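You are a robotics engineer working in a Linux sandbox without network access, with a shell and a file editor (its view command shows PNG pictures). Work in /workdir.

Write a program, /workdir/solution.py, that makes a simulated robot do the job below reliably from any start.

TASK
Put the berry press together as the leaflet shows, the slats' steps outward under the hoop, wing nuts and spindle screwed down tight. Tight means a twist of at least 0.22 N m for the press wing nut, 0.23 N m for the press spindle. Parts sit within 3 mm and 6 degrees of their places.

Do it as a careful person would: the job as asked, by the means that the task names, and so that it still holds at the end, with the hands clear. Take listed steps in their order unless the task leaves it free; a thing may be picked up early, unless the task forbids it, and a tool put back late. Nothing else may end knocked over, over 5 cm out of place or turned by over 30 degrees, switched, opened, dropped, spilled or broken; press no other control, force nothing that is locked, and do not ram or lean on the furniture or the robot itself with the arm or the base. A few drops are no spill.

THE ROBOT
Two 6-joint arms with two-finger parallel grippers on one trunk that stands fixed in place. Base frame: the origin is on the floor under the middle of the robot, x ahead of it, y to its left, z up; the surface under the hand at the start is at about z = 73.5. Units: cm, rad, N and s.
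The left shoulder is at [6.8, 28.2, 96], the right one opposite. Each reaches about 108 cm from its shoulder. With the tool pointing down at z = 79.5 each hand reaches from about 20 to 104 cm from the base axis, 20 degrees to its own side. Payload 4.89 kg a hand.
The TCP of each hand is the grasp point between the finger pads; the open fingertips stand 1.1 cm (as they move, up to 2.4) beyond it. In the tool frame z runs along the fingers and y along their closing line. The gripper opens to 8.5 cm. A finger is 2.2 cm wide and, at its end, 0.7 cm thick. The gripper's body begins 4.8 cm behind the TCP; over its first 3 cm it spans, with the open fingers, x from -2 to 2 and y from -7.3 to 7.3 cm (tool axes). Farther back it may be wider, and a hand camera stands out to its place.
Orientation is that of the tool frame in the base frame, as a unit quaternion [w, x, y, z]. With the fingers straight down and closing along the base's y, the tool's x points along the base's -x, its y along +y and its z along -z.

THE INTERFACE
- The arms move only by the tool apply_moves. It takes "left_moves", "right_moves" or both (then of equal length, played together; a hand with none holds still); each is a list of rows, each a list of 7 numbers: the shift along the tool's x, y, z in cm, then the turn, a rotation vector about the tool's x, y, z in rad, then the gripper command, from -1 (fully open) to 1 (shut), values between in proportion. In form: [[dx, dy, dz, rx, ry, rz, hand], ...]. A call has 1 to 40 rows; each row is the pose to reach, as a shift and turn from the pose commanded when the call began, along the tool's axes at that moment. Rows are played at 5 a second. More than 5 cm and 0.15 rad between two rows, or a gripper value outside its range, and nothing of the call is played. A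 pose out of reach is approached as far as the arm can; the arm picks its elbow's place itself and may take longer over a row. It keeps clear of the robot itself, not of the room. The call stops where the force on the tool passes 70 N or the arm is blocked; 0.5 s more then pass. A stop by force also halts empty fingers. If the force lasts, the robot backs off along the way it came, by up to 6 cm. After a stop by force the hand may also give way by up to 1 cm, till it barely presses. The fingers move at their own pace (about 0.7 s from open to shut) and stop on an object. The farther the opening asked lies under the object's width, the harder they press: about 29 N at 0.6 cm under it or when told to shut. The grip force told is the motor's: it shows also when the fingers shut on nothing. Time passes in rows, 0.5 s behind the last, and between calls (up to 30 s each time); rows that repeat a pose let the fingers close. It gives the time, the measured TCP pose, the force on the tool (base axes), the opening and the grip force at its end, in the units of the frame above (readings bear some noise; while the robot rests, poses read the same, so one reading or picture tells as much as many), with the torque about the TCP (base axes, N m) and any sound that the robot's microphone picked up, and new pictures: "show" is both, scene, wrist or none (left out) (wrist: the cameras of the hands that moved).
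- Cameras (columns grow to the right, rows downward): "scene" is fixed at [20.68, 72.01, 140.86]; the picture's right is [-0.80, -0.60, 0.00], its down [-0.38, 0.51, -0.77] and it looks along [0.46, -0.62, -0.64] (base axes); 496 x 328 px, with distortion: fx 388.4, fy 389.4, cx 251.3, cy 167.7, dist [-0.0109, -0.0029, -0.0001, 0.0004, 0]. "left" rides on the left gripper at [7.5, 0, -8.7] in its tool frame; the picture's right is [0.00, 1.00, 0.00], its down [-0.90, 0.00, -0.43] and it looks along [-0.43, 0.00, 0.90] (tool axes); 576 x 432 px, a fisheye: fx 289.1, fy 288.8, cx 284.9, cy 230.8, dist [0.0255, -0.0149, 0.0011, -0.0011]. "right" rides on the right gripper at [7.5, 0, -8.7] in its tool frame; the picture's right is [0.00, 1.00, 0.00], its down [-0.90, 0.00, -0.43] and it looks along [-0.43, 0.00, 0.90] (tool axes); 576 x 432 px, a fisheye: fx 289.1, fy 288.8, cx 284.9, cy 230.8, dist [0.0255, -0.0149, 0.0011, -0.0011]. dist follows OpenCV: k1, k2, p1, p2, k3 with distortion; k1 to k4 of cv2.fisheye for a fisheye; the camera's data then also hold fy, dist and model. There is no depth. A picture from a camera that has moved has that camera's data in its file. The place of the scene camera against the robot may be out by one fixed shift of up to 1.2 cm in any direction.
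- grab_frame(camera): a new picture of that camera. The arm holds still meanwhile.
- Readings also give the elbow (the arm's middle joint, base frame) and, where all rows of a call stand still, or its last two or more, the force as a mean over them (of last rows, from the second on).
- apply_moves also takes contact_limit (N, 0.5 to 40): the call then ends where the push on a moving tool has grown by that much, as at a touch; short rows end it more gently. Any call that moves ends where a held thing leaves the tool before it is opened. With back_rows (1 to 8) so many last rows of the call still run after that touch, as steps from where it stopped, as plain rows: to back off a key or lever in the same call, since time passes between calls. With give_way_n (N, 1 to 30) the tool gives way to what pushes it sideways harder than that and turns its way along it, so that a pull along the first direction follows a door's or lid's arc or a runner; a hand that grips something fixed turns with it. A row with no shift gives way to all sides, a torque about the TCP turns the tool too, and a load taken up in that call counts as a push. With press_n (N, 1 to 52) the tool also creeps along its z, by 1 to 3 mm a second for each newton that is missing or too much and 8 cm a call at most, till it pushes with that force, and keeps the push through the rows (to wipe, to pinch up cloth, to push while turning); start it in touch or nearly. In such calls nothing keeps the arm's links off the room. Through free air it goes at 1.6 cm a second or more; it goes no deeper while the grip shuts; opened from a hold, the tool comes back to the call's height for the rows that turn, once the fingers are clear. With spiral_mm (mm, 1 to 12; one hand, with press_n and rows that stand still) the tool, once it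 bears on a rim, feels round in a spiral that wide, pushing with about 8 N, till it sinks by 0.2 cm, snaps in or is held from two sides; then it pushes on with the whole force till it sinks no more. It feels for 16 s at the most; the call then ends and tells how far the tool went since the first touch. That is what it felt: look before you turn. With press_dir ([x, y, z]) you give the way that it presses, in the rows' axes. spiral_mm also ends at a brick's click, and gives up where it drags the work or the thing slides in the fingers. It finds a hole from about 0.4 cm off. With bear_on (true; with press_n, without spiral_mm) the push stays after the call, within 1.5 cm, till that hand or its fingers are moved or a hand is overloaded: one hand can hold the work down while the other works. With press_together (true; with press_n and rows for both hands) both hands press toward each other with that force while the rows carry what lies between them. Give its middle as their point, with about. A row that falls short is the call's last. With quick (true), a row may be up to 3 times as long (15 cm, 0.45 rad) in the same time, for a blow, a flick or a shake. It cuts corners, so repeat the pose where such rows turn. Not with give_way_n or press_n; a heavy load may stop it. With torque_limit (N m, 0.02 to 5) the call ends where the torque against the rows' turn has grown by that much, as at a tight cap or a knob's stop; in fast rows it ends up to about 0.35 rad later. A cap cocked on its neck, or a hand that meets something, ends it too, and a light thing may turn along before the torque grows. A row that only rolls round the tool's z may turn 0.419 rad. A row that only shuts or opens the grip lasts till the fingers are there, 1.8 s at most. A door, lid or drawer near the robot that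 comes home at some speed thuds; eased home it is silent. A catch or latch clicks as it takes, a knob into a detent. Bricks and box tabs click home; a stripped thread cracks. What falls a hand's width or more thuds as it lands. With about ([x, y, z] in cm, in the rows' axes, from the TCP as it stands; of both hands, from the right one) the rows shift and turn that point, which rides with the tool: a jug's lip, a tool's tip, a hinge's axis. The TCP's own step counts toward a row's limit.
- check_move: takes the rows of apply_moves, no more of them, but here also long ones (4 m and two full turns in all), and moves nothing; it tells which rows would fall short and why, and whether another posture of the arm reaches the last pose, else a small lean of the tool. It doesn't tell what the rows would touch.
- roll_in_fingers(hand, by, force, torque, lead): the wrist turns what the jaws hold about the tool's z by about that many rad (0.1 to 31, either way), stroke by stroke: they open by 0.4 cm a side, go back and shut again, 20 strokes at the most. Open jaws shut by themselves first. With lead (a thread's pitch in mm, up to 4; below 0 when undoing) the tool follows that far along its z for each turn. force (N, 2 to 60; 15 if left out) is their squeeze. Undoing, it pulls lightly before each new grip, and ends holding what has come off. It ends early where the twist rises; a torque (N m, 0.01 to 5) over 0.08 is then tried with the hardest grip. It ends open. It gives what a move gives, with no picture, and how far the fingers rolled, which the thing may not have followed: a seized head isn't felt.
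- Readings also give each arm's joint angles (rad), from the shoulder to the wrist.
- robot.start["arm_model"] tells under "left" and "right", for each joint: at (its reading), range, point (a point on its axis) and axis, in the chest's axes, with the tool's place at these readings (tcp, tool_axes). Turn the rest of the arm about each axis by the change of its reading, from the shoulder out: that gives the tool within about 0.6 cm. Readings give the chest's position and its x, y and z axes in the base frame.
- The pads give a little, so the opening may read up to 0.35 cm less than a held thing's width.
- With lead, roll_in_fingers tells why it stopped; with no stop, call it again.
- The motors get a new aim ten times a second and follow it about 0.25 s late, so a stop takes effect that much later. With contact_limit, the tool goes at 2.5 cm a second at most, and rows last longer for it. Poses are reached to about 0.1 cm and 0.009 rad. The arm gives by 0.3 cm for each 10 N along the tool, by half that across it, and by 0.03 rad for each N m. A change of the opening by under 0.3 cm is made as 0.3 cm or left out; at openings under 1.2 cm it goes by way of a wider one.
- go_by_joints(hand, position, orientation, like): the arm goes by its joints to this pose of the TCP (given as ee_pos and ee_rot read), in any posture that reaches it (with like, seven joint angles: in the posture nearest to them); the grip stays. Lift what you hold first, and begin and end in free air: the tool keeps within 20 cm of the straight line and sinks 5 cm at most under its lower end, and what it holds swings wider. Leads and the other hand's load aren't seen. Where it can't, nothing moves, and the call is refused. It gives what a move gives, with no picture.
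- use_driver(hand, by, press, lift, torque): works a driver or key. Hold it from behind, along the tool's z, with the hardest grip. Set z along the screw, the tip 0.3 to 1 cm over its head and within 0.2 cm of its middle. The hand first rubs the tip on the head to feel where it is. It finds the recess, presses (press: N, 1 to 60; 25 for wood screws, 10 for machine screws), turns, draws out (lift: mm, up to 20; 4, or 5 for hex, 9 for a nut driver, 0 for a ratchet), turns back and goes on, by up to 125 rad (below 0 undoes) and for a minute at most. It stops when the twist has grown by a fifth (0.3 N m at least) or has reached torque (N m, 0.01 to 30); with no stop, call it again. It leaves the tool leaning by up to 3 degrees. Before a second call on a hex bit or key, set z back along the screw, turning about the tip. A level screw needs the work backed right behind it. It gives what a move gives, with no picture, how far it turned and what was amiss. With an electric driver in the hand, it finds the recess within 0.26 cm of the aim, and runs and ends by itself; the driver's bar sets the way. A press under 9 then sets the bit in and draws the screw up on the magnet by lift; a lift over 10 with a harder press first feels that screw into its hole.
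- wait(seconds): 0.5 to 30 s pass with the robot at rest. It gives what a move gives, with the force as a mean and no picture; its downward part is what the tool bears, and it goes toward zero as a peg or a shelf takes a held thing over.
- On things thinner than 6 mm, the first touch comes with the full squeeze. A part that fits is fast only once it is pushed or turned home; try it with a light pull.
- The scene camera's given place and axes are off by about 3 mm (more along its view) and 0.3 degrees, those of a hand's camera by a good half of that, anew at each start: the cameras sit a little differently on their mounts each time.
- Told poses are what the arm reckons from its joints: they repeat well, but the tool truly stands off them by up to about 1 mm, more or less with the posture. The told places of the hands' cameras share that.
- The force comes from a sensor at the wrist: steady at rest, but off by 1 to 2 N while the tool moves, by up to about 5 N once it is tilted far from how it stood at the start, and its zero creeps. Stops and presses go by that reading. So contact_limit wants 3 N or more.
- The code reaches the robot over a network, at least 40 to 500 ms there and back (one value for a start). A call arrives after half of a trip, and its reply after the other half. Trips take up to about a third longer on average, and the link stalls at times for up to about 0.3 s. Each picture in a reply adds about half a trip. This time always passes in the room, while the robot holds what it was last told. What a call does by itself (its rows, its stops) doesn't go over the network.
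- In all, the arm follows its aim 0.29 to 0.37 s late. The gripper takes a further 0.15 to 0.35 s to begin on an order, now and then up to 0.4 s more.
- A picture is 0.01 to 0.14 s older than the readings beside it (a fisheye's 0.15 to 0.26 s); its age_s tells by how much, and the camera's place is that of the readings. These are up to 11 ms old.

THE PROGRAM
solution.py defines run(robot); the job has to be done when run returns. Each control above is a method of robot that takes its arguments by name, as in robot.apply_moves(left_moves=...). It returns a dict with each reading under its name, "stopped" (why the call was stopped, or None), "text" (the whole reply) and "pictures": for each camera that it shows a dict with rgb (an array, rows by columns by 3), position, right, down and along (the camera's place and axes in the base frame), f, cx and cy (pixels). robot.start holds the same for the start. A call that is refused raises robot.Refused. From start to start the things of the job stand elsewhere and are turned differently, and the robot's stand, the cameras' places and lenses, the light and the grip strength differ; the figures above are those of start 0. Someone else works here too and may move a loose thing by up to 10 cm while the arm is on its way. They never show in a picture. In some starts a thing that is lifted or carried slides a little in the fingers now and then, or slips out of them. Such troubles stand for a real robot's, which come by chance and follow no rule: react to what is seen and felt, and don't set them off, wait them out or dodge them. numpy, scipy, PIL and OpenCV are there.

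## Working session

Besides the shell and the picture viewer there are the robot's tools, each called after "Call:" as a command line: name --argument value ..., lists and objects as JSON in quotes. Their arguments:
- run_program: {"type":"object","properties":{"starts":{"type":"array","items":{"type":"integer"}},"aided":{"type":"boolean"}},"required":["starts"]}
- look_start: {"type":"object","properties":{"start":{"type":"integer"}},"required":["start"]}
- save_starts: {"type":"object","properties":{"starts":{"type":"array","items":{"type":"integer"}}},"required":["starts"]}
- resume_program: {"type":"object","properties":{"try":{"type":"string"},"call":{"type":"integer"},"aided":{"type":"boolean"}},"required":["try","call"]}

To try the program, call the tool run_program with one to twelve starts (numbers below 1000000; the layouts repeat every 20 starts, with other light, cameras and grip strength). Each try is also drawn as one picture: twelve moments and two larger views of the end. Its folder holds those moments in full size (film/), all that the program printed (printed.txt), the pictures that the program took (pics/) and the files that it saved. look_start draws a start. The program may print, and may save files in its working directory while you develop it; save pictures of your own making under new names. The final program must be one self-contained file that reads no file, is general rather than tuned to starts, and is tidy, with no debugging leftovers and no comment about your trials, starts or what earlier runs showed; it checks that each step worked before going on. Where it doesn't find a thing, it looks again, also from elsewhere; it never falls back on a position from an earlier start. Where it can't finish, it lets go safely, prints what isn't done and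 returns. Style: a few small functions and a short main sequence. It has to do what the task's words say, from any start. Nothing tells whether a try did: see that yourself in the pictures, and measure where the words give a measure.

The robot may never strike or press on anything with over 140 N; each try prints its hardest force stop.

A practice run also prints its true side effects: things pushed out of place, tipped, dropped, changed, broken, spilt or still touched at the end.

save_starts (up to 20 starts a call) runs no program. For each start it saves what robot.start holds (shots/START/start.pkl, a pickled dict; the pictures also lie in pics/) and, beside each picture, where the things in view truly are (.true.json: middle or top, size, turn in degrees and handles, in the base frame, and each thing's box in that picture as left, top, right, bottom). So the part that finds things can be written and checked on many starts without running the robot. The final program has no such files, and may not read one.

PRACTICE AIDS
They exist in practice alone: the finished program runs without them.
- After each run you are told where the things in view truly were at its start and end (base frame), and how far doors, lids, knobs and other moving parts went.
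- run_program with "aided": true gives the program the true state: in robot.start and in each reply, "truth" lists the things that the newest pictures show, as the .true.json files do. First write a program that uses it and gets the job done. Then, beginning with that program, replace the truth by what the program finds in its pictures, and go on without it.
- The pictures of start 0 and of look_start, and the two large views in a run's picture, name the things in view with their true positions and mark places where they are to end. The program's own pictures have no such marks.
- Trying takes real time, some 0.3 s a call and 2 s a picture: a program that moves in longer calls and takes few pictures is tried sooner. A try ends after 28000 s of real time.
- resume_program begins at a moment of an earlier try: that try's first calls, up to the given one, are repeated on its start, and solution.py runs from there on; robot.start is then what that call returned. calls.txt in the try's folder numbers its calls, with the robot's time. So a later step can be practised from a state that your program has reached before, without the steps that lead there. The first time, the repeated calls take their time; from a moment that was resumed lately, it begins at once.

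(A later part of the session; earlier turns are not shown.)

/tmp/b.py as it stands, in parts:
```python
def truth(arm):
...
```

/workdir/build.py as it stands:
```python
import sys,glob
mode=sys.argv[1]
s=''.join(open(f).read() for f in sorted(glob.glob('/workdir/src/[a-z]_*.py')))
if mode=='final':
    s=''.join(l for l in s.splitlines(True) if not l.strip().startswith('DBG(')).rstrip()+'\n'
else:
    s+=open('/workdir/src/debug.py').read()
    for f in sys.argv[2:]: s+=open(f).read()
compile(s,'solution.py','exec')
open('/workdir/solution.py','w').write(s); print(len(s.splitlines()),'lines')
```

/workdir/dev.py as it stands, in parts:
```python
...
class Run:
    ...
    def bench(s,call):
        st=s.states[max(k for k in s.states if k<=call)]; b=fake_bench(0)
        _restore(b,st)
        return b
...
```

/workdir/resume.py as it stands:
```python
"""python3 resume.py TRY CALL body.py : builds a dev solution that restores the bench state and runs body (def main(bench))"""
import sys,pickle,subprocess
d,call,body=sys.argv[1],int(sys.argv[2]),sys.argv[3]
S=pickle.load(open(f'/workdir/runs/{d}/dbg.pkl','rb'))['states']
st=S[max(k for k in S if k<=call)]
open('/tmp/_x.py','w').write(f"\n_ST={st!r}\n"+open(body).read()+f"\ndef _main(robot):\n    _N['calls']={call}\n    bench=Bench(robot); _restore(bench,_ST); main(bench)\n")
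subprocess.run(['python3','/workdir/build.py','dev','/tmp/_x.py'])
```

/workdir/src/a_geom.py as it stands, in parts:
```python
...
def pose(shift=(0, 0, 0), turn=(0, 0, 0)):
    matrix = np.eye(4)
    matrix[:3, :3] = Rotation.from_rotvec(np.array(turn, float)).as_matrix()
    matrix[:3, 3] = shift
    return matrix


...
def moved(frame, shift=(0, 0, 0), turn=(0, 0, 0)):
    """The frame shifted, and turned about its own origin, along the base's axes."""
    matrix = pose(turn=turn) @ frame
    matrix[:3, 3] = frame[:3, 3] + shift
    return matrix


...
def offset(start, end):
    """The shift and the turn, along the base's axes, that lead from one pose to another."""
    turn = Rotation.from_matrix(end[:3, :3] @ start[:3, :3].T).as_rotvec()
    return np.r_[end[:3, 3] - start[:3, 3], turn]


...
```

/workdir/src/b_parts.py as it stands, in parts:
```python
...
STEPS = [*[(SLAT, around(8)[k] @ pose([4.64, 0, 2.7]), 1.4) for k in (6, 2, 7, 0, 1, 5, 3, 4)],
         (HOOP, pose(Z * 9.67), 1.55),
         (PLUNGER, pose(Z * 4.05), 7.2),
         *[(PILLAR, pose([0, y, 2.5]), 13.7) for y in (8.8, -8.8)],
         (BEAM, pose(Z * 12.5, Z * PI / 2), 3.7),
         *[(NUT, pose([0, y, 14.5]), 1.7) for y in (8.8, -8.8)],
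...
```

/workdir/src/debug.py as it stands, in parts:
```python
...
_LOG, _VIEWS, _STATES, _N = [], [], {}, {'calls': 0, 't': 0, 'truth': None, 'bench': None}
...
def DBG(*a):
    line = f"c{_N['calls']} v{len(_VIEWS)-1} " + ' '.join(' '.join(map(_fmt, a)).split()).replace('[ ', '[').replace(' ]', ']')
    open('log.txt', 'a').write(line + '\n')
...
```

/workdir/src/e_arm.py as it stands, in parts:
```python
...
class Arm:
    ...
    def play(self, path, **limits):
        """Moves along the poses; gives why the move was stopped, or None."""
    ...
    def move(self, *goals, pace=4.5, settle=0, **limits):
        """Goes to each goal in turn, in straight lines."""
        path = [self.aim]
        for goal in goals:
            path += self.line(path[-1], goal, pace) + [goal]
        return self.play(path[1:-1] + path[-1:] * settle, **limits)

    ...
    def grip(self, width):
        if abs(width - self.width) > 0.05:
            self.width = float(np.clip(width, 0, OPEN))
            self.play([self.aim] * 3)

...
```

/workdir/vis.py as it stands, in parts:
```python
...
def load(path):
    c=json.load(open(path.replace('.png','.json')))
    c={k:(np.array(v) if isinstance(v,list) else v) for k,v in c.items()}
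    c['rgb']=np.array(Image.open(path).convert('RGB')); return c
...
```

```bash
cd /workdir/runs && grep -n "" 028_start19/log.txt | awk -F'[: ]' '{c=substr($2,2)+0; if ((c>=215 && c<=255)||(c>=370&&c<=395)) print}' | cut -c1-230; echo; sed -n '/^c23[0-9] /,/^c246 /p' 028_start19/calls_log.txt | cut -c1-220;  sed -n '/^c38[0-9] /,/^c391 /p' 028_start19/calls_log.txt | cut -c1-220
```

```text
162:c218 v69 sight hoop right [61.05 12.29 74.82]r[21.1 -1.4 4.5] [-0.05 0.05 0.02]d[0.9 0.6 -0.2] 0.57
163:c221 v69 gripped [0.01 -0.04 0.05]d[-0.4 0.1 0.2] 1.21 [0.3 0.1 0.7]
164:c223 v70 slip? [-0.02 0.04 0.08]d[-0.1 -1. 0.3] 0.47
165:c223 v70 held [-0.01 0.03 0.03]d[-0. -0.1 0.1] 0.45 1.21
166:c225 v71 slip? [-0.04 0.01 0.02]d[0. -0.5 0.1] 0.52
167:c225 v71 held [-0.03 0. 0.01]d[-0. -0. 0.] 0.51 1.21
168:c225 v71 base [0.01 0.1 0.]d[0. 0. 0.3] 0.76
169:c225 v71 miss [-0.1 0.13 -5.23]d[0.3 -0. 0.2] lag [0. 0. 0.]d[-0.3 0.1 0.1]
170:c227 v72 slip? [-0.02 -0.01 0.07]d[0. -0.6 -0.] 0.50
171:c227 v72 held [-0.01 -0.01 0.04]d[0. -0.1 -0.] 0.49 1.21
172:c227 v72 base [0.03 0.02 0.]d[0. 0. 0.] 0.71
173:c227 v72 miss [0.04 0.03 -0.03]d[0.3 0. -0.3] lag [-0.01 0.04 0.06]d[-0.3 0. 0.3]
174:c231 v72 hooked 4 [0.32 -0.2 0.59]d[-0.5 -0.5 0.2] [-0.4 0.2 -1.2] [-0.02 -0.13 0.]
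175:c234 v73 slip? [0.01 -0.01 0.01]d[-0. -0.4 -0.] 0.51
176:c234 v73 held [0.01 -0.01 0.]d[0. -0. -0.] 0.51 1.21
177:c234 v73 base [-0.04 -0.01 0.]d[0. 0. 0.] 0.70
178:c234 v73 miss [0.07 -0.09 -5.02]d[0.3 0.5 -0.] lag [0. 0. 0.]d[-0.3 -0.5 0.]
179:c236 v74 slip? [-0.04 0.01 0.03]d[-0. -0.7 0.1] 0.47
180:c236 v74 held [-0.02 0.01 0.01]d[-0. -0. 0.] 0.47 1.21
181:c236 v74 base [0.05 0.02 0.]d[0. 0. -0.1] 0.67
182:c236 v74 miss [-0.02 0.07 0.04]d[0.3 0.5 -0.] lag [0.03 -0.04 0.02]d[-0.3 -0.5 0.]
183:c241 v74 hooked None [0.12 -0.04 0.33]d[-0.2 -0.5 0.] [0.4 0.9 -0.4] [-0.03 -0.12 -0.04]
184:c242 v74 lowered [0.12 -0.11 0.24]d[-0.2 -0.4 0.3] [0. 0.4 -1.4] [-0.06 -0.1 0.01]
185:c245 v75 base [-0.03 -0.03 0.]d[0. 0. 0.] 0.68
186:c245 v75 placed 8 hoop [0.37 -0.36 -0.02] 0.68 0.61 1.00
187:c251 v78 base [-0.03 -0.01 0.]d[0. -0. 0.] 0.71
188:c251 v78 placed 8 hoop [0.36 -0.39 0.01] 1.81 0.62 0.95
189:c251 v78 TROUBLE the hoop does not sit in its place
293:c370 v124 slip? [0.04 0. -0.03]d[0. 0.4 0.1] 0.51
294:c370 v124 held [0.03 0. -0.02]d[-0. 0. 0.] 0.50 1.21
295:c370 v124 base [-0. -0.01 0.]d[0. 0. -0.1] 0.74
296:c370 v124 miss [0.11 0.05 -4.97]d[-0.4 -0.3 -0.] lag [0. 0. 0.]d[0.4 0.2 -0.]
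297:c372 v125 slip? [0.02 -0.03 0.]d[0.1 0.2 -0.1] 0.50
298:c372 v125 held [0.02 -0.03 0.]d[0. 0. -0.1] 0.50 1.21
299:c372 v125 base [0.02 0.01 0.]d[-0. 0. 0.] 0.71
300:c372 v125 miss [0.05 -0.05 -0.07]d[-0.4 -0.3 -0.1] lag [0. 0.07 0.04]d[0.4 0.3 0.]
301:c376 v125 hooked 4 [0.26 -0.05 0.65]d[-0.3 -0.6 -0.3] [-0.1 1.9 -0.4] [-0.16 -0.03 -0.02]
302:c379 v126 slip? [-0.03 0.03 0.]d[-0.2 0. 0.2] 0.49
303:c379 v126 held [-0.02 0.03 0.]d[-0. -0. 0.1] 0.49 1.21
304:c379 v126 base [-0.01 0. 0.]d[0. -0. 0.] 0.75
305:c379 v126 miss [-0.05 -0.01 -5.06]d[-0.2 -0.1 -0.] lag [0.02 -0.01 -0.02]d[0.1 0.1 0.2]
306:c381 v127 slip? [0.03 -0.01 0.]d[0.1 0.3 -0.] 0.49
307:c381 v127 held [0.02 -0.01 0.]d[0. 0. -0.] 0.49 1.21
308:c381 v127 base [0.01 -0.01 0.]d[0. -0. -0.] 0.65
309:c381 v127 miss [0.01 -0. -0.01]d[-0.1 0.1 -0.1] lag [0.02 -0. 0.02]d[0.2 -0.1 0.]
310:c386 v127 hooked None [0.06 0.01 0.37]d[0.1 -0.3 -0.] [0.4 1. -0.8] [-0.07 -0.04 0.02]
311:c387 v127 lowered [0.01 0.06 0.06]d[0. 0.1 -0.2] [0.7 1. 1.] [-0.07 0.18 -0.03]
312:c390 v128 base [0.01 0.03 0.]d[0. 0. -0.1] 0.73
313:c390 v128 placed 8 hoop [0.01 0.12 -0.03] 0.83 0.57 1.00
314:c390 v128 PLAN plunger -0.20 True left [0. 0. 6.52]r[0. 0. 180.] 2.10
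315:c395 v130 sight plunger left [53.47 -16.85 74.25]r[136. 0. 0.] [0.13 -0.25 -0.]d[-0. 0. -1.1] 0.75

c230 t547.0 apply_moves right n4 {'contact_limit': 4} p[79.01, -9.93, 88.81] q0.304 f[-0.5, 0.7, -1.3] m[-0.11, -0.16, 0.0] o1.21 g43.3 
c231 t550.0 apply_moves right n10 {'contact_limit': 4} p[79.5, -10.21, 87.27] q0.276 f[-0.4, 0.2, -1.2] m[-0.02, -0.13, 0.0] o1.21 g43.0 stopped in row 10 (right hand): the force on the tool changed by as mu
c232 t557.5 apply_moves right n33 {} p[79.13, -9.98, 89.21] q0.279 f[-0.6, 0.5, -1.1] m[-0.07, -0.18, 0.01] o1.21 g42.7 
c233 t559.8 apply_moves right n7 {} p[79.07, -9.95, 94.3] q0.279 f[-0.7, 0.7, -1.9] m[-0.08, -0.19, 0.0] o1.21 g42.8 
c235 t562.4 apply_moves right n5 {} p[79.19, -10.1, 89.25] q0.278 f[-0.3, 0.3, -1.1] m[-0.03, -0.14, 0.01] o1.21 g42.2 
c237 t565.5 apply_moves right n8 {'contact_limit': 4} p[78.41, -10.41, 90.48] q0.271 f[0.8, 0.1, -1.2] m[0.0, 0.04, 0.02] o1.21 g43.0 
c238 t568.2 apply_moves right n9 {'contact_limit': 4} p[78.37, -10.39, 88.83] q0.271 f[0.3, 1.0, -0.8] m[-0.13, -0.03, -0.02] o1.21 g43.4 
c239 t569.9 apply_moves right n4 {'contact_limit': 4} p[79.05, -10.2, 88.8] q0.272 f[-1.1, 0.0, -1.6] m[0.01, -0.24, 0.01] o1.21 g43.4 
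c240 t572.8 apply_moves right n10 {'contact_limit': 4} p[79.54, -10.0, 87.11] q0.276 f[-1.2, 0.5, -0.6] m[-0.08, -0.28, 0.0] o1.21 g42.6 
c241 t574.0 apply_moves right n2 {'contact_limit': 4} p[79.29, -10.08, 87.02] q0.278 f[0.4, 0.9, -0.4] m[-0.03, -0.12, -0.04] o1.21 g42.1 
c242 t576.0 apply_moves right n5 {'contact_limit': 4} p[79.3, -10.12, 86.92] q0.274 f[0.0, 0.4, -1.4] m[-0.06, -0.1, 0.01] o1.21 g43.0 stopped in row 5 (right hand): the force on the tool changed by as muc
c243 t577.6 apply_moves right n3 {} p[79.31, -10.13, 86.93] q0.274 f[0.2, 0.1, 0.0] m[0.0, 0.03, 0.0] o2.11 g0.0 
c244 t579.3 apply_moves right n4 {} p[79.25, -10.1, 91.41] q0.274 f[-0.4, 1.1, -0.5] m[-0.14, -0.06, 0.0] o2.11 g0.0 
c246 t584.5 apply_moves right n18 {} p[72.31, -9.73, 99.22] q2.103 f[0.7, 1.0, -0.1] m[-0.14, 0.12, 0.0] o8.51 g0.0 
c380 t1030.5 apply_moves right n5 {} p[79.31, -10.08, 89.15] q0.274 f[-0.3, 0.4, -0.2] m[-0.05, -0.12, 0.02] o1.21 g43.0 
c382 t1033.7 apply_moves right n8 {'contact_limit': 4} p[78.52, -10.38, 90.45] q0.267 f[0.3, 0.6, -2.4] m[-0.06, -0.07, 0.0] o1.21 g42.7 
c383 t1036.3 apply_moves right n9 {'contact_limit': 4} p[78.5, -10.43, 88.72] q0.267 f[-0.3, 0.2, -1.3] m[0.0, -0.14, 0.03] o1.21 g42.8 
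c384 t1038.0 apply_moves right n4 {'contact_limit': 4} p[79.21, -10.13, 88.74] q0.269 f[-0.1, 1.0, -1.2] m[-0.15, -0.1, 0.01] o1.21 g43.3 
c385 t1040.9 apply_moves right n10 {'contact_limit': 4} p[79.67, -9.94, 87.02] q0.276 f[-1.6, 0.6, 0.8] m[-0.19, -0.08, 0.04] o1.21 g42.8 
c386 t1042.2 apply_moves right n2 {'contact_limit': 4} p[79.37, -10.09, 86.94] q0.276 f[0.4, 1.0, -0.8] m[-0.07, -0.04, 0.02] o1.21 g42.9 
c387 t1044.1 apply_moves right n5 {'contact_limit': 4} p[79.34, -10.05, 86.59] q0.278 f[0.7, 1.0, 1.0] m[-0.07, 0.18, -0.03] o1.21 g42.4 
c388 t1045.7 apply_moves right n3 {} p[79.33, -10.07, 86.49] q0.265 f[0.4, 0.3, 0.2] m[-0.04, 0.07, 0.02] o2.11 g0.1 
c389 t1047.4 apply_moves right n4 {} p[79.33, -10.07, 90.97] q0.265 f[-0.4, 0.0, 0.4] m[0.0, -0.04, 0.0] o2.11 g0.0 
c391 t1053.1 apply_moves right n18 {} p[46.16, -46.37, 105.82] q-0.456 f[-0.1, 0.7, 0.3] m[-0.1, 0.0, 0.01] o2.11 g0.0 
```

```bash
cd /workdir && cat /tmp/lib_t2.py; cat ed.py; ls runs/028_start6 runs/028_start6/film; cat runs/027_start1/log.txt | cut -c1-250 | head -40
```

```text
def truth(arm):
    arm.look(); T=_N['truth']; T=T if isinstance(T,list) else T.get('things',T)
    b=[t for t in T if 'base' in t['name']][0]; a=np.radians(b['yaw']+90)
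    o=np.array(b['centre'])+[1.1*np.cos(a),1.1*np.sin(a),0]; out=[]; h=''
    for t in T:
        d=np.array(t['centre'])-o
        if 'hoop' in t['name']: h=f"hoop {d[0]:.1f} {d[1]:.1f} z{t['foot_top_z']} t{t['tilt']} y{t['yaw']}"
        if 'slat' in t['name']: out.append((round(np.arctan2(d[1],d[0])/PI*4)%8,round(float(norm(d[:2])-4.65),1),t['tilt']))
    return h+' | '+' '.join(f"{k}:{r}/{t}" for k,r,t in sorted(out) if t)
def sub(f,a,b):
    f='/workdir/src/'+f; s=open(f).read(); assert s.count(a)==1,(f,s.count(a),a); open(f,'w').write(s.replace(a,b))
runs/028_start6:
calls.txt
calls_log.txt
dbg.pkl
film
film.png
log.txt
pics
printed.txt
solution.py

runs/028_start6/film:
00_0s.png
01_66s.png
02_105s.png
03_220s.png
04_352s.png
05_536s.png
06_772s.png
07_1080s.png
08_1342s.png
09_1664s.png
10_1977s.png
11_2380s.png
c176 v0 [0, 0.13, 0] False [0.03 0.05 0.4]d[0.2 0.1 -0.3] [0.5 0.1 0.5] [-0.01 0.04 0.06] hoop 0.1 0.2 z[84.1, 85.8] t1 y-90.0 | 5:0.0/1 6:-0.0/2
c178 v1 out hoop -0.4 -0.1 z[85.1, 88.9] t7 y-90.0 | 7:-0.1/1
c181 v2 [0, -0.15, 0] False [0.06 0. 0.37]d[0.2 0.1 -0.3] [1.3 0.4 0.8] [-0.08 -0.02 0.04] hoop 0.1 -0.1 z[84.1, 85.8] t1 y-90.0 | 3:-0.1/1
c183 v3 out hoop -0.5 0.1 z[85.1, 88.9] t7 y-90.0 |
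c186 v4 [0, -0.15, 0] False [0.11 0.05 0.33]d[0.2 -0.2 -0.3] [1.8 1.1 1.4] [0.18 -0.04 -0.06] hoop 0.1 -0.1 z[84.1, 85.7] t1 y-90.0 | 3:-0.1/1 4:-0.0/1
c188 v5 out hoop -0.5 -0.4 z[85.1, 88.9] t7 y-90.0 |
c191 v6 [0.15, 0, 0] False [0.04 -0.02 0.35]d[-0.1 0.1 -0.1] [0.4 -0.9 0.1] [0.04 0.06 0.06] hoop 0.2 0.0 z[84.1, 85.7] t1 y-90.0 | 3:-0.1/1 4:-0.0/1 5:0.0/1
c193 v7 out hoop -0.3 0.3 z[85.0, 88.9] t7 y-90.0 | 6:-0.1/1
c196 v8 [-0.15, 0, 0] True [-0.17 -0.19 1.14]d[3.2 -7.3 -0.1] [-0.3 0.2 1.7] [-0.14 0. 0.01] hoop -0.4 -0.2 z[83.7, 87.6] t7 y-90.0 | 0:0.1/2
c198 v9 out hoop -0.6 -0.3 z[86.9, 90.9] t8 y-89.0 |
c201 v10 [0, 0, 0] False [-0.01 0.07 0.3]d[-0.2 -0. -0.1] [0.3 -0.6 -0.7] [0.07 0. 0.05] hoop 0.3 0.1 z[84.0, 89.6] t15 y-90.0 |
c203 v11 [-0.1 0. 0.] hoop 0.3 0.1 z[83.7, 89.3] t15 y-90.0 |
c206 v12 hoop -0.8 -0.3 z[81.3, 87.4] t14 y-89.0 | 0:-0.5/9 1:-0.4/6 2:-0.1/7 3:-0.3/5 6:-0.2/4 7:-0.2/4
c207 v13 base [-0.01 -0.06 0.]d[-0. -0. -0.1] 0.67
c207 v13 placed [0.02 -0.11 -0.24]d[-0.8 1.2 -0.9] 0.24
c207 v13 END real 171.63 cpu 0.47
```

```bash
cd /workdir && cat /tmp/lib_t2.py > /tmp/b.py && cat >> /tmp/b.py <<'EOF'
def main(bench):
    arm=[a for a in bench.arms if a.load][0]
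    seat=bench.base@STEPS[8][1]
    def rep(tag,t=True):
        DBG(tag, offset(seat,arm.tool@L)[:3], arm.force, arm.moment, truth(arm) if t else '')
    L=arm.load.frame
    arm.play([arm.aim]*4); rep('start')
    f0=arm.force[2]
    for k in range(10):
        arm.play([moved(arm.aim,-Z*0.06)]*4); rep('down',k%2==1)
        if arm.force[2]-f0>2.5: break
    rep('end')
    arm.load=None
    arm.grip(arm.opening+0.85); rep('open')
    arm.move(arm.aim @ pose(-Z * 4.5), pace=1.5, settle=1); rep('up')
    arm.robot.wait(seconds=20); rep('wait')
EOF
python3 resume.py 028_start6 319 /tmp/b.py
```

```text
1337 lines
```

Call:
resume_program --try "028_start6" --call 319 --aided true

```text
start 6: the program ran to its end; ended at 723 s after 12 calls; force stops 0; side effects: none; picture: runs/029_start6/film.png
truly, at the start (base frame, cm): berry press base middle [56.9, 8.8, 82.5], turned -91.0 degrees; basket slat middle [58.7, 48.3, 78.6], turned 179.0 degrees; basket slat middle [58.6, 41.5, 78.6], turned 179.0 degrees; basket slat middle [58.5, 34.7, 78.6], turned 179.0 degrees; basket slat middle [58.4, 27.9, 78.6], turned 179.0 degrees; basket slat middle [66.2, 48.2, 78.6], turned 179.0 degrees; basket slat middle [66.1, 41.4, 78.6], turned 179.0 degrees; basket slat middle [66.0, 34.6, 78.6], turned 179.0 degrees; basket slat middle [65.9, 27.8, 78.6], turned 179.0 degrees; basket hoop middle [48.6, 34.3, 75.6], turned -19.0 degrees; pressing plunger middle [61.8, -9.2, 77.5], turned 160.0 degrees; press pillar middle [64.5, -23.3, 79.4], turned -91.0 degrees; press pillar middle [64.4, -30.3, 79.4], turned -91.0 degrees; press beam middle [41.6, -19.9, 76.6], turned -91.0 degrees; press wing nut middle [55.1, -23.5, 75.4], turned -121.0 degrees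; press wing nut middle [47.8, -21.2, 75.4], turned 102.0 degrees
truly, at the end (base frame, cm): berry press base middle [57.0, 8.8, 82.5], turned -91.0 degrees; basket slat middle [58.1, 13.1, 81.3], turned 89.0 degrees; basket slat middle [62.5, 8.8, 81.3], turned -1.0 degrees; basket slat middle [54.7, 5.5, 81.2], turned -136.0 degrees; basket slat middle [53.4, 8.9, 81.2], turned 179.0 degrees; basket slat middle [57.9, 4.2, 81.2], turned -90.0 degrees; basket slat middle [61.3, 5.5, 81.2], turned -47.0 degrees; basket slat middle [61.2, 11.7, 81.3], turned 44.0 degrees; basket slat middle [54.8, 12.0, 81.3], turned 134.0 degrees; basket hoop middle [57.6, 8.1, 84.5], turned -90.0 degrees; pressing plunger middle [61.8, -9.2, 77.5], turned 160.0 degrees; press pillar middle [64.5, -23.3, 79.4], turned -91.0 degrees; press pillar middle [64.4, -30.3, 79.4], turned -91.0 degrees; press beam middle [41.6, -19.9, 76.6], turned -91.0 degrees; press wing nut middle [55.1, -23.5, 75.4], turned -121.0 degrees; press wing nut middle [47.8, -21.2, 75.4], turned 102.0 degrees
```

```bash
cd /workdir && cat runs/029_start6/log.txt | cut -c1-250; ls runs/029_start6/pics
```

```text
c321 v0 start [-0.01 -0.06 0.37] [-0.4 0.7 -0.3] [-0.08 -0.12 0.02] hoop -0.1 0.0 z[84.3, 85.8] t0 y-91.0 |
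c322 v0 down [-0. -0.06 0.36] [-0.7 0.8 0.5] [-0.06 -0.14 0.02]
c324 v1 down [-0.02 -0.06 0.33] [0. 0.6 3.] [0.06 -0.02 0.01] hoop -0.1 0.0 z[84.3, 85.7] t0 y-91.0 |
c325 v2 end [-0.02 -0.06 0.33] [0. 0.6 3.] [0.06 -0.02 0.01] hoop -0.1 0.0 z[84.3, 85.7] t0 y-91.0 |
c327 v3 open [0. -0.06 0.24] [-0.5 0.3 0.9] [-0.12 -0.04 0.] hoop -0.4 -0.5 z[83.1, 86.2] t5 y-89.0 | 0:-0.2/3 1:-0.3/5 2:-0.3/6 3:-0.0/1
c329 v4 up [-0.01 -0.04 4.81] [0.3 0.7 0.7] [-0.1 0.06 -0.01] hoop -0.5 -0.7 z[82.8, 86.2] t7 y-90.0 | 0:-0.2/3 1:-0.4/7 2:-0.3/6 3:-0.0/2
c331 v5 wait [-0.01 -0.04 4.81] [0.3 0.7 0.7] [-0.1 0.06 -0.01] hoop -0.5 -0.7 z[82.8, 86.2] t7 y-90.0 | 0:-0.2/3 1:-0.4/7 2:-0.3/6 3:-0.0/2
c331 v5 END real 31.63 cpu 0.20
364_left.json
364_left.png
367_left.json
367_left.png
368_left.json
368_left.png
370_left.json
370_left.png
372_left.json
372_left.png
374_left.json
374_left.png
```

```bash
cd /workdir && grep -n "placed\|lowered" runs/028_start6/log.txt | head -70 | cut -c1-150; python3 - <<'EOF'
from PIL import Image
ims=[Image.open(f'/workdir/runs/029_start6/pics/{n}_left.png').crop((100,0,476,330)).resize((752,660),Image.BICUBIC) for n in (364,370)]
o=Image.new('RGB',(1504,660)); [o.paste(im,(752*i,0)) for i,im in enumerate(ims)]; o.save('/tmp/a.png')
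EOF
```

```text
26:c56 v23 lowered [-0.02 -0.02 0.84]d[-0.2 0.3 -0.2] [0.3 -1. 2.3] [-0.12 0.03 0.]
27:c57 v23 lowered [-0.05 -0.04 -0.22]d[0. 0.2 -0.2] [-0.4 0.2 3.2] [-0.02 -0.02 0.02]
29:c60 v24 placed 0 slat [-0.07 -0.02 0.04] 0.37 0.73 1.00
43:c75 v29 lowered [-0.01 -0.08 0.75]d[-0.1 0.1 0.] [-0.1 -0.2 0.4] [-0.02 -0.02 0.01]
44:c76 v29 lowered [0.01 -0.06 -0.09]d[-0.1 0.1 0.] [0.6 -0.4 0.5] [-0.04 0.01 0.]
46:c79 v30 placed 1 slat [0. -0.04 -0.08] 0.35 0.76 1.00
60:c94 v35 lowered [0.07 0.03 0.75]d[-0. -0.1 -0.2] [0.5 0.5 0.6] [-0.07 0.07 0.02]
61:c95 v35 lowered [0.04 0.04 -0.06]d[-0. -0.1 -0.2] [-0.8 1. 7.6] [0. 0.13 0.03]
63:c98 v36 placed 2 slat [0.08 -0.07 -0.08] 1.88 0.67 1.00
77:c113 v41 lowered [0.03 -0.04 1.]d[0. -0.1 0.2] [0.7 -0.6 0.8] [-0.07 0.04 0.]
78:c115 v41 lowered [-0.06 0.14 1.17]d[0.4 0.3 -0.3] [0.2 0. 0.4] [0.01 0. 0.01]
79:c117 v41 lowered [0.05 -0.06 0.81]d[-0.3 -0.3 0.] [1.3 -0.8 0.7] [-0.1 -0.1 0.]
80:c118 v41 lowered [0.09 -0.06 -0.07]d[-0.2 -0.2 0.] [0.5 0.3 1.] [-0.06 0.03 -0.01]
82:c121 v42 placed 3 slat [-0.04 0.15 0.05] 0.57 0.64 1.00
96:c136 v47 lowered [-0.04 -0. 0.83]d[-0.1 -0. -0.] [0.5 0.1 0.6] [0. 0.06 0.01]
97:c137 v47 lowered [-0.05 0.02 0.01]d[-0.1 -0. -0.] [-1. 0.7 7.7] [0.02 0.1 0.03]
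99:c140 v48 placed 4 slat [0.02 0.06 -0.01] 2.05 0.72 1.00
117:c157 v54 lowered [-0.07 0.02 1.2]d[-0. 0.3 -0.1] [0.3 0.4 0.9] [-0.04 0.06 0.03]
118:c159 v54 lowered [0.02 0.03 1.18]d[0. -0.5 0.4] [0.3 0.1 1.] [-0.02 0.05 0.01]
119:c161 v54 lowered [0.01 -0.08 1.2]d[0. 0.1 -0.1] [0.6 0. 1.3] [-0.02 0.1 0.02]
120:c163 v54 lowered [-0.08 0.09 1.02]d[0.1 0.3 -0.1] [0.2 -0.1 0.1] [0.04 0.06 0.01]
121:c165 v54 lowered [0.03 -0.03 1.19]d[-0.3 -0.1 -0.1] [0.5 0.1 1.] [-0.02 0.06 0.02]
122:c167 v54 lowered [0.09 0.02 1.21]d[0.4 -0.2 0.4] [0. 0.4 0.9] [-0.09 -0.02 0.02]
123:c169 v54 lowered [-0.07 0.05 1.19]d[0. 0.1 -0.1] [0.6 0.3 1.] [-0.01 0.1 0.03]
124:c171 v54 lowered [-0.07 -0.07 1.2]d[-0.4 -0.2 -0.1] [0.1 -0.3 0.4] [0.04 0.02 0.01]
125:c173 v54 lowered [0.01 -0.02 1.13]d[-0.1 0.5 -0.] [0.4 -0.2 0.4] [-0.04 0.12 0.03]
126:c175 v54 lowered [0.04 0.1 0.77]d[0.5 -0.2 -0.1] [0.1 -0.5 0.4] [0.06 0.05 0.01]
127:c176 v54 lowered [0.02 0.11 0.03]d[0.7 -0.1 -0.1] [-0.9 0.1 7.3] [0.11 0.15 0.05]
129:c179 v55 placed 5 slat [0.02 0.15 0.16] 1.12 0.63 1.00
143:c194 v60 lowered [0.14 0.09 0.66]d[0.5 -0.2 -0.1] [0.3 0.5 0.3] [-0.07 0.03 0.01]
144:c195 v60 lowered [0.11 0.09 -0.11]d[0.4 -0.1 -0.1] [-0.3 1. 7.4] [-0.05 0.26 0.]
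146:c198 v61 placed 6 slat [0.05 0.03 0.02] 0.40 0.74 1.00
168:c218 v68 lowered [0.07 0.09 1.31]d[0.5 -0.3 0.2] [-0.2 0.3 0.6] [-0.04 0.04 0.01]
169:c220 v68 lowered [-0.01 0.05 1.25]d[0.2 0.1 0.2] [0. 0.2 1.3] [-0.01 0.07 0.]
170:c222 v68 lowered [-0.01 -0.03 1.37]d[-0.2 -0.3 -0.3] [0.1 0.4 0.5] [-0.06 0.07 0.01]
171:c224 v68 lowered [-0.03 -0.07 1.22]d[-0.4 0.2 0.1] [-0.1 0.5 0.8] [-0.07 0.09 0.01]
172:c226 v68 lowered [0.05 -0. 1.22]d[0.1 -0.1 0.1] [0.3 0.2 1.1] [-0.03 0.02 0.02]
173:c228 v68 lowered [0.03 0.07 1.29]d[0.1 0. 0.] [-0.3 0.1 0.7] [-0.01 0.11 0.03]
174:c230 v68 lowered [-0.02 0.02 1.35]d[0.2 -0. 0.1] [-0.3 0.7 0.3] [0.05 0.11 0.02]
175:c232 v68 lowered [0.04 -0.04 1.5]d[-0.5 0.1 0.1] [0.7 -0.1 0.9] [0. 0.09 0.]
176:c234 v68 lowered [-0.02 0.01 1.42]d[0.2 0.1 -0.5] [-0.3 0.1 0.7] [0.01 0.04 0.02]
177:c236 v68 lowered [-0.02 0.01 1.26]d[-0.1 -0.2 0.1] [-0.1 0.2 0.8] [-0.02 0.17 0.01]
178:c238 v68 lowered [0.04 0.04 1.23]d[0.2 0.1 0.] [0.7 0.2 1.3] [-0.02 0.08 0.02]
179:c240 v68 lowered [0.03 -0.09 1.23]d[-0.1 -0.2 0.1] [0.3 -0.2 0.9] [0.02 0.04 0.01]
180:c242 v68 lowered [-0.04 0.08 1.25]d[0.2 0.1 0.] [0. -0.7 0.8] [0.09 0.01 0.03]
181:c244 v68 lowered [0.01 0.06 1.23]d[0.1 0. 0.] [-1.1 1.2 1.6] [0.02 0.03 0.01]
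182:c246 v68 lowered [-0.02 0.06 1.52]d[0.1 0.2 -0.1] [-2. 2.5 0.6] [0.18 0.15 -0.01]
183:c248 v68 lowered [0.07 -0.12 1.5]d[-0.4 -0.5 0.] [0.3 -0.2 1.2] [0.04 0.03 0.02]
184:c250 v68 lowered [0.06 0.03 1.47]d[0.2 0.1 -0.1] [0.7 0.2 1.5] [-0.01 0.07 0.01]
185:c252 v68 lowered [-0.06 0.03 1.17]d[-0.2 -0.1 -0.1] [0.1 0.2 0.5] [0. 0.09 0.]
186:c254 v68 lowered [0.01 -0.04 1.21]d[0. 0.1 0.4] [0. 0.1 1.7] [-0.02 0.03 0.01]
187:c256 v68 lowered [0.06 0.04 1.23]d[0.1 0.1 -0.1] [0.3 -0.2 1.2] [0.02 0.03 0.01]
188:c258 v68 lowered [0.02 -0.1 1.24]d[-0.3 -0.2 -0.1] [0.2 0.1 0.6] [-0.02 0.05 0.02]
191:c260 v68 lowered [0.03 0.07 0.17]d[0.1 -0. -0.] [-0.1 0.1 1.1] [-0.03 -0.01 0.02]
193:c268 v71 placed 0 slat [-0.09 0. -0.03] 0.58 0.63 1.00
194:c268 v71 placed 1 slat [-0.01 0.04 0.01] 0.08 0.72 1.00
195:c268 v71 placed 2 slat [-0.06 -0.04 -0.01] 0.43 0.60 0.99
196:c268 v71 placed 3 slat [-0.06 0.01 0.08] 0.21 0.64 1.00
197:c268 v71 placed 4 slat [-0.08 0. -0.04] 0.18 0.65 1.00
198:c268 v71 placed 5 slat [-0.05 -0.11 -0.01] 1.36 0.70 1.00
199:c268 v71 placed 6 slat [0.03 0.01 -0.02] 0.25 0.65 1.00
200:c268 v71 placed 7 slat [0.42 0.25 -0.21] 2.14 0.47 0.25
223:c297 v82 lowered [-0.02 0.04 0.81]d[0.2 0.1 0.] [-0.2 0. 1.2] [-0.06 -0.02 0.]
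224:c298 v82 lowered [-0.01 0.04 -0.09]d[0.2 0.2 0.] [-0.2 0.5 1.2] [-0.05 -0.04 0.]
226:c301 v83 placed 7 slat [-0.09 0.03 -0.07] 1.47 0.75 1.00
241:c320 v88 lowered [-0.06 -0.06 0.28]d[-0. -0. 0.3] [-0.7 0.8 -1.3] [-0.09 -0.08 0.02]
243:c323 v89 placed 8 hoop [-0.39 -0.7 -0.21] 3.56 0.60 0.88
245:c329 v92 placed 8 hoop [-0.41 -0.68 -0.22] 4.32 0.58 0.83
248:c335 v95 placed 0 slat [-0.08 -0. -0.06] 0.52 0.59 1.00
249:c335 v95 placed 1 slat [0.03 -0.6 -0.04] 2.45 0.57 0.96
```

View /tmp/a.png

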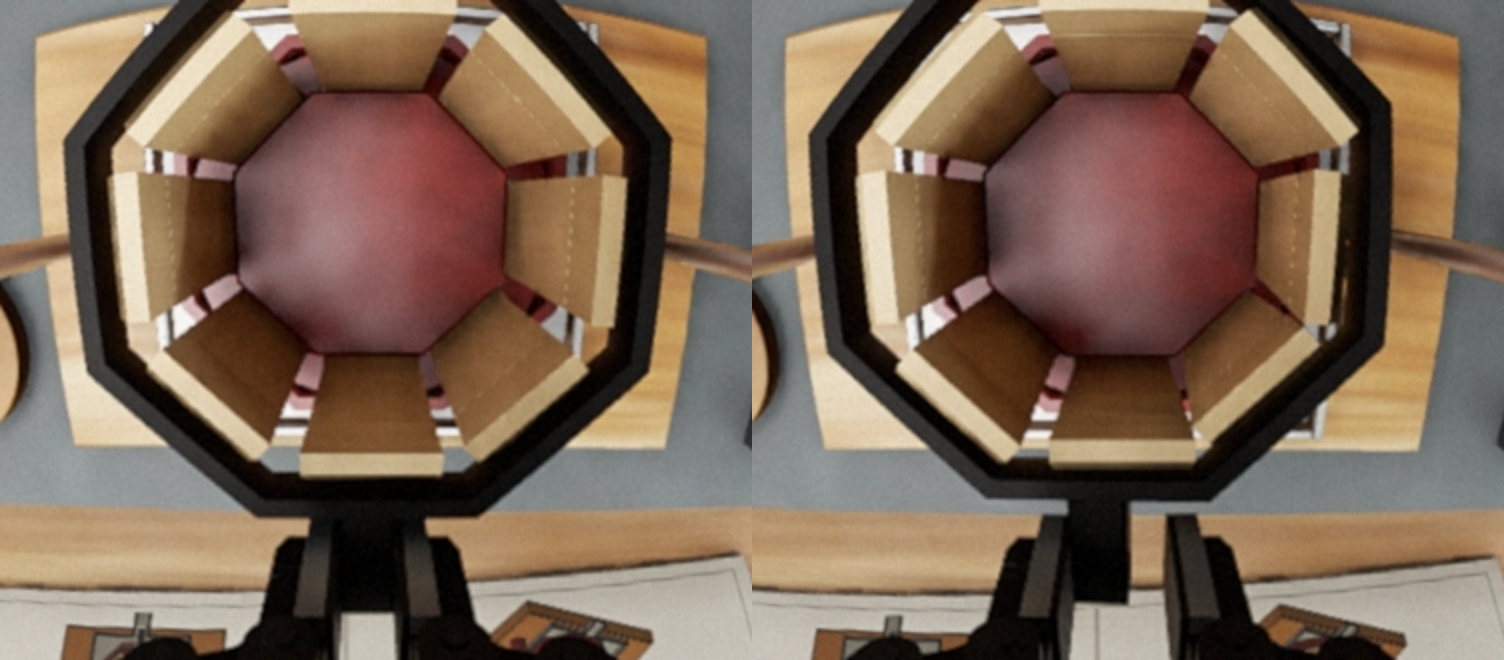

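```bash
cd /workdir && cat /tmp/lib_t2.py > /tmp/b.py && cat >> /tmp/b.py <<'EOF'
def main(bench):
    arm=[a for a in bench.arms if a.load][0]
    seat=bench.base@STEPS[8][1]
    def rep(tag,t=True):
        DBG(tag, offset(seat,arm.tool@L)[:3], arm.force, arm.moment, truth(arm) if t else '')
    L=arm.load.frame
    arm.play([moved(arm.aim,Z*0.1)]*4); rep('start')
    T=_N['truth']; T=T if isinstance(T,list) else T.get('things',T)
    for t in T:
        if 'slat' in t['name'] or 'hoop' in t['name'] or 'base' in t['name']: DBG({k:v for k,v in t.items() if k not in('box','name')})
    home=arm.aim
    for d in ([0,0,0],[0.1,0.1,0],[-0.1,-0.1,0],[0.1,-0.1,0],[-0.1,0.1,0]):
        arm.play([moved(home,d)]*4); f0=arm.force; m0=arm.moment
        for k in range(10):
            arm.play([moved(arm.aim,-Z*0.06)]*4)
            if arm.force[2]-f0[2]>1.8: break
        F=arm.force-f0; M=arm.moment-m0
        DBG(d,'F',F,'at',arm.tool[:2,3]+np.array([-M[1],M[0]])/F[2]-seat[:2,3]); rep('end')
        arm.play([moved(home,d)]*4)
EOF
python3 resume.py 028_start6 319 /tmp/b.py
```

```text
1340 lines
```

Call:
resume_program --try "028_start6" --call 319 --aided true

```text
start 6: the program ran to its end; ended at 741 s after 36 calls; force stops 0; side effects: berry hoop is still touched; picture: runs/030_start6/film.png
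truly, at the start (base frame, cm): berry press base middle [56.9, 8.8, 82.5], turned -91.0 degrees; basket slat middle [58.7, 48.3, 78.6], turned 179.0 degrees; basket slat middle [58.6, 41.5, 78.6], turned 179.0 degrees; basket slat middle [58.5, 34.7, 78.6], turned 179.0 degrees; basket slat middle [58.4, 27.9, 78.6], turned 179.0 degrees; basket slat middle [66.2, 48.2, 78.6], turned 179.0 degrees; basket slat middle [66.1, 41.4, 78.6], turned 179.0 degrees; basket slat middle [66.0, 34.6, 78.6], turned 179.0 degrees; basket slat middle [65.9, 27.8, 78.6], turned 179.0 degrees; basket hoop middle [48.6, 34.3, 75.6], turned -19.0 degrees; pressing plunger middle [61.8, -9.2, 77.5], turned 160.0 degrees; press pillar middle [64.5, -23.3, 79.4], turned -91.0 degrees; press pillar middle [64.4, -30.3, 79.4], turned -91.0 degrees; press beam middle [41.6, -19.9, 76.6], turned -91.0 degrees; press wing nut middle [55.1, -23.5, 75.4], turned -121.0 degrees; press wing nut middle [47.8, -21.2, 75.4], turned 102.0 degrees
truly, at the end (base frame, cm): berry press base middle [57.0, 8.8, 82.5], turned -91.0 degrees; basket slat middle [58.1, 13.5, 81.2], turned 89.0 degrees; basket slat middle [62.7, 8.8, 81.4], turned -1.0 degrees; basket slat middle [54.7, 5.5, 81.2], turned -136.0 degrees; basket slat middle [53.4, 8.9, 81.2], turned 179.0 degrees; basket slat middle [57.9, 4.2, 81.2], turned -90.0 degrees; basket slat middle [61.3, 5.5, 81.2], turned -46.0 degrees; basket slat middle [61.4, 12.0, 81.2], turned 44.0 degrees; basket slat middle [54.9, 12.2, 81.2], turned 134.0 degrees; basket hoop middle [58.0, 8.8, 85.2], turned -91.0 degrees; pressing plunger middle [61.8, -9.2, 77.5], turned 160.0 degrees; press pillar middle [64.5, -23.3, 79.4], turned -91.0 degrees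; press pillar middle [64.4, -30.3, 79.4], turned -91.0 degrees; press beam middle [41.6, -19.9, 76.6], turned -91.0 degrees; press wing nut middle [55.1, -23.5, 75.4], turned -121.0 degrees; press wing nut middle [47.8, -21.2, 75.4], turned 102.0 degrees
```

```bash
cd /workdir && cat runs/030_start6/log.txt | cut -c1-330
```

```text
c321 v0 start [-0. -0.05 0.46] [-0.4 0.7 -0.4] [-0.07 -0.15 0.02] hoop -0.1 0.0 z[84.4, 85.8] t0 y-91.0 |
c321 v0 {'centre': [57.0, 8.8, 82.5], 'size': [23.0, 17.8, 16.2], 'yaw': -91.0, 'tilt': 0, 'foot_top_z': [74.4, 90.6]}
c321 v0 {'centre': [58.1, 13.5, 81.2], 'size': [1.1, 2.8, 8.5], 'yaw': 89.0, 'tilt': 0, 'foot_top_z': [77.0, 85.5]}
c321 v0 {'centre': [62.7, 8.8, 81.2], 'size': [1.1, 2.8, 8.5], 'yaw': -1.0, 'tilt': 0, 'foot_top_z': [77.0, 85.5]}
c321 v0 {'centre': [54.7, 5.5, 81.2], 'size': [1.1, 2.8, 8.5], 'yaw': -136.0, 'tilt': 0, 'foot_top_z': [77.0, 85.5]}
c321 v0 {'centre': [53.4, 8.9, 81.2], 'size': [1.1, 2.8, 8.5], 'yaw': 179.0, 'tilt': 0, 'foot_top_z': [77.0, 85.5]}
c321 v0 {'centre': [57.9, 4.2, 81.2], 'size': [1.1, 2.8, 8.5], 'yaw': -90.0, 'tilt': 0, 'foot_top_z': [77.0, 85.5]}
c321 v0 {'centre': [61.3, 5.5, 81.3], 'size': [1.1, 2.8, 8.5], 'yaw': -46.0, 'tilt': 0, 'foot_top_z': [77.1, 85.6]}
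c321 v0 {'centre': [61.4, 12.0, 81.2], 'size': [1.1, 2.8, 8.5], 'yaw': 43.0, 'tilt': 0, 'foot_top_z': [77.0, 85.5]}
c321 v0 {'centre': [54.9, 12.2, 81.2], 'size': [1.1, 2.8, 8.5], 'yaw': 134.0, 'tilt': 0, 'foot_top_z': [77.0, 85.5]}
c321 v0 {'centre': [58.0, 8.8, 85.1], 'size': [10.8, 16.0, 1.4], 'yaw': -91.0, 'tilt': 0, 'foot_top_z': [84.4, 85.8]}
c326 v0 [0, 0, 0] F [-0.2 0.3 3.7] at [6.78 -0.11]
c327 v1 end [-0. -0.05 0.33] [-0.9 0.8 2.9] [-0.03 -0.07 0.01] hoop 0.0 0.0 z[84.3, 85.7] t0 y-91.0 |
c332 v1 [0.1, 0.1, 0] F [0.1 -0.2 2.8] at [6.89 -0.04]
c333 v2 end [0.08 -0.01 0.36] [-1.3 -0.3 1.8] [-0.12 -0.04 0.08] hoop 0.0 0.0 z[84.3, 85.8] t0 y-90.0 |
c339 v2 [-0.1, -0.1, 0] F [0. -0.3 3.4] at [6.68 -0.19]
c340 v3 end [-0.08 -0.09 0.39] [0.2 1.7 2.5] [-0.14 -0.02 -0.03] hoop -0.1 -0.1 z[84.3, 85.8] t0 y-91.0 |
c346 v3 [0.1, -0.1, 0] F [-0.1 1.5 3.5] at [6.86 -0.18]
c347 v4 end [0.05 -0.09 0.42] [-1.4 3.3 3.1] [-0.1 0.12 -0.09] hoop 0.0 -0.1 z[84.3, 85.9] t0 y-91.0 |
c353 v4 [-0.1, 0.1, 0] F [-0.9 0.3 4.1] at [6.7 -0.03]
c354 v5 end [-0.1 0.02 0.4] [0.4 -0.4 3.1] [-0.13 -0.02 0.02] hoop -0.2 0.1 z[84.3, 85.8] t0 y-91.0 |
c355 v5 END real 95.44 cpu 0.30
```

```bash
cd /workdir && cat /tmp/lib_t2.py > /tmp/b.py && cat >> /tmp/b.py <<'EOF'
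def zs():
    T=_N['truth']; T=T if isinstance(T,list) else T.get('things',T)
    return [t['foot_top_z'][0] for t in T if 'slat' in t['name']]
def main(bench):
    arm=[a for a in bench.arms if a.load][0]
    seat=bench.base@STEPS[8][1]
    def rep(tag,t=True):
        F=arm.force-f0; M=arm.moment-m0
        DBG(tag, 'aim', offset(seat,arm.aim@L)[2], offset(seat,arm.tool@L), F, M, *([truth(arm), zs()] if t else []))
    L=arm.load.frame
    arm.play([moved(arm.aim,Z*0.35)]*4); f0=arm.force; m0=arm.moment; rep('start')
    for k in range(16):
        arm.play([moved(arm.aim,-Z*0.06)]*4); rep('down',k%4==3)
        if arm.force[2]-f0[2]>9: break
    rep('end')
    arm.load=None
    arm.grip(arm.opening+0.85); rep('open')
EOF
python3 resume.py 028_start6 319 /tmp/b.py
```

```text
1338 lines
```

Call:
resume_program --try "028_start6" --call 319 --aided true

```text
start 6: the program ran to its end; ended at 724 s after 25 calls; force stops 0; side effects: none; picture: runs/031_start6/film.png
truly, at the start (base frame, cm): berry press base middle [56.9, 8.8, 82.5], turned -91.0 degrees; basket slat middle [58.7, 48.3, 78.6], turned 179.0 degrees; basket slat middle [58.6, 41.5, 78.6], turned 179.0 degrees; basket slat middle [58.5, 34.7, 78.6], turned 179.0 degrees; basket slat middle [58.4, 27.9, 78.6], turned 179.0 degrees; basket slat middle [66.2, 48.2, 78.6], turned 179.0 degrees; basket slat middle [66.1, 41.4, 78.6], turned 179.0 degrees; basket slat middle [66.0, 34.6, 78.6], turned 179.0 degrees; basket slat middle [65.9, 27.8, 78.6], turned 179.0 degrees; basket hoop middle [48.6, 34.3, 75.6], turned -19.0 degrees; pressing plunger middle [61.8, -9.2, 77.5], turned 160.0 degrees; press pillar middle [64.5, -23.3, 79.4], turned -91.0 degrees; press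 pillar middle [64.4, -30.3, 79.4], turned -91.0 degrees; press beam middle [41.6, -19.9, 76.6], turned -91.0 degrees; press wing nut middle [55.1, -23.5, 75.4], turned -121.0 degrees; press wing nut middle [47.8, -21.2, 75.4], turned 102.0 degrees
truly, at the end (base frame, cm): berry press base middle [57.0, 8.8, 82.5], turned -91.0 degrees; basket slat middle [58.1, 13.5, 81.2], turned 89.0 degrees; basket slat middle [62.7, 8.8, 81.3], turned -1.0 degrees; basket slat middle [54.8, 5.6, 81.3], turned -136.0 degrees; basket slat middle [53.4, 9.0, 81.3], turned 179.0 degrees; basket slat middle [58.0, 4.3, 81.3], turned -91.0 degrees; basket slat middle [61.2, 5.5, 81.3], turned -46.0 degrees; basket slat middle [61.4, 12.0, 81.2], turned 43.0 degrees; basket slat middle [54.9, 12.2, 81.2], turned 134.0 degrees; basket hoop middle [58.1, 9.2, 84.6], turned -91.0 degrees; pressing plunger middle [61.8, -9.2, 77.5], turned 160.0 degrees; press pillar middle [64.5, -23.3, 79.4], turned -91.0 degrees; press pillar middle [64.4, -30.3, 79.4], turned -91.0 degrees; press beam middle [41.6, -19.9, 76.6], turned -91.0 degrees; press wing nut middle [55.1, -23.5, 75.4], turned -121.0 degrees; press wing nut middle [47.8, -21.2, 75.4], turned 102.0 degrees
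```

```bash
cd /workdir && cat runs/031_start6/log.txt | cut -c1-330
```

```text
c321 v0 start aim 0.75 [-0. -0.04 0.73]d[-0.3 -0.3 0.2] [0. 0. 0.] [0. 0. 0.] hoop -0.1 0.0 z[84.7, 86.1] t0 y-91.0 | [77.0, 77.0, 77.0, 77.0, 77.0, 77.3, 77.0, 77.0]
c322 v0 down aim 0.69 [0.01 -0.04 0.68]d[-0.3 -0.3 0.2] [-0.3 -0.1 -0.1] [0. -0.04 0.]
c323 v0 down aim 0.63 [0.01 -0.07 0.63]d[-0.3 -0.3 0.2] [-0.5 -0.3 -0.2] [0.04 -0.07 0.]
c324 v0 down aim 0.57 [0.02 -0.07 0.58]d[-0.3 -0.3 0.2] [-0.7 -0.2 0.1] [0.04 -0.09 0.]
c326 v1 down aim 0.51 [0.02 -0.07 0.49]d[-0.3 -0.3 0.2] [-0.1 0.1 -0.1] [0. -0.02 0.] hoop 0.0 0.0 z[84.5, 85.9] t0 y-91.0 | [77.0, 77.0, 77.0, 77.0, 77.0, 77.1, 77.0, 77.0]
c327 v1 down aim 0.45 [0.02 -0.07 0.44]d[-0.3 -0.3 0.2] [0.1 -0.2 -0.2] [0.04 0.01 0.02]
c328 v1 down aim 0.39 [0.01 -0.06 0.39]d[-0.3 -0.3 0.2] [-0.3 -0.5 -0.3] [0.08 -0.06 0.02]
c329 v1 down aim 0.33 [0.02 -0.05 0.37]d[-0.3 -0.3 0.2] [-0.5 -0.7 0.7] [0.09 -0.06 0.01]
c331 v2 down aim 0.27 [0.02 -0.04 0.37]d[-0.3 -0.2 0.2] [-0.2 -0.1 3.7] [0.09 -0.02 0.01] hoop 0.0 0.0 z[84.3, 85.7] t0 y-91.0 | [77.0, 77.0, 77.0, 77.0, 77.0, 77.0, 77.0, 77.0]
c332 v2 down aim 0.21 [-0.01 0. 0.29]d[-0.3 0. 0.] [0.1 0.4 1.9] [-0.01 0.04 -0.02]
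c333 v2 down aim 0.15 [-0.01 -0. 0.28]d[-0.5 0. 0.] [-0.3 -0.3 3.8] [0.05 0.08 -0.02]
c334 v2 down aim 0.09 [-0.02 -0. 0.27]d[-0.5 0. 0.] [-0.3 -0.1 3.8] [0.01 0.09 -0.02]
c336 v3 down aim 0.03 [-0.04 0.02 0.23]d[-0.5 0.1 -0.1] [-0.9 0.6 4.6] [-0.02 0.15 -0.06] hoop -0.1 0.0 z[84.1, 85.6] t0 y-91.0 | [77.0, 77.0, 77.0, 77.0, 77.0, 77.0, 77.0, 77.0]
c337 v3 down aim -0.03 [-0.04 0.02 0.22]d[-0.5 0.1 -0.1] [-0.9 0.6 4.6] [-0.03 0.15 -0.07]
c338 v3 down aim -0.09 [-0.01 0.05 0.1]d[-0.5 0.1 0.] [0.2 0.9 4.6] [-0.1 0.19 -0.05]
c339 v3 down aim -0.15 [-0.02 0.02 0.07]d[-0.2 0.2 -0.2] [-0.4 2.2 4.2] [0.05 0.19 -0.16]
c341 v4 down aim -0.21 [0. 0.08 0.03]d[-0.5 0.2 -0.2] [0.2 1.5 4.9] [-0.06 0.31 -0.13] hoop 0.0 0.1 z[83.9, 85.6] t1 y-91.0 | 6:-0.1/1 [77.0, 77.0, 77.0, 77.0, 77.0, 77.0, 77.0, 77.0]
c342 v5 end aim -0.21 [0. 0.08 0.03]d[-0.5 0.2 -0.2] [0.2 1.5 4.9] [-0.06 0.31 -0.13] hoop 0.0 0.1 z[83.9, 85.6] t1 y-91.0 | 6:-0.1/1 [77.0, 77.0, 77.0, 77.0, 77.0, 77.0, 77.0, 77.0]
c344 v6 open aim -0.21 [0. 0.09 0.03]d[-0.5 0.2 -0.2] [-0.2 -0.5 0.8] [0.07 0.07 0.01] hoop 0.0 0.4 z[83.7, 85.5] t2 y-91.0 | 0:-0.0/1 4:0.1/1 5:-0.1/2 6:-0.2/2 7:-0.1/2 [77.0, 77.0, 77.0, 77.0, 77.0, 77.0, 77.0, 77.0]
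c344 v6 END real 62.87 cpu 0.27
```

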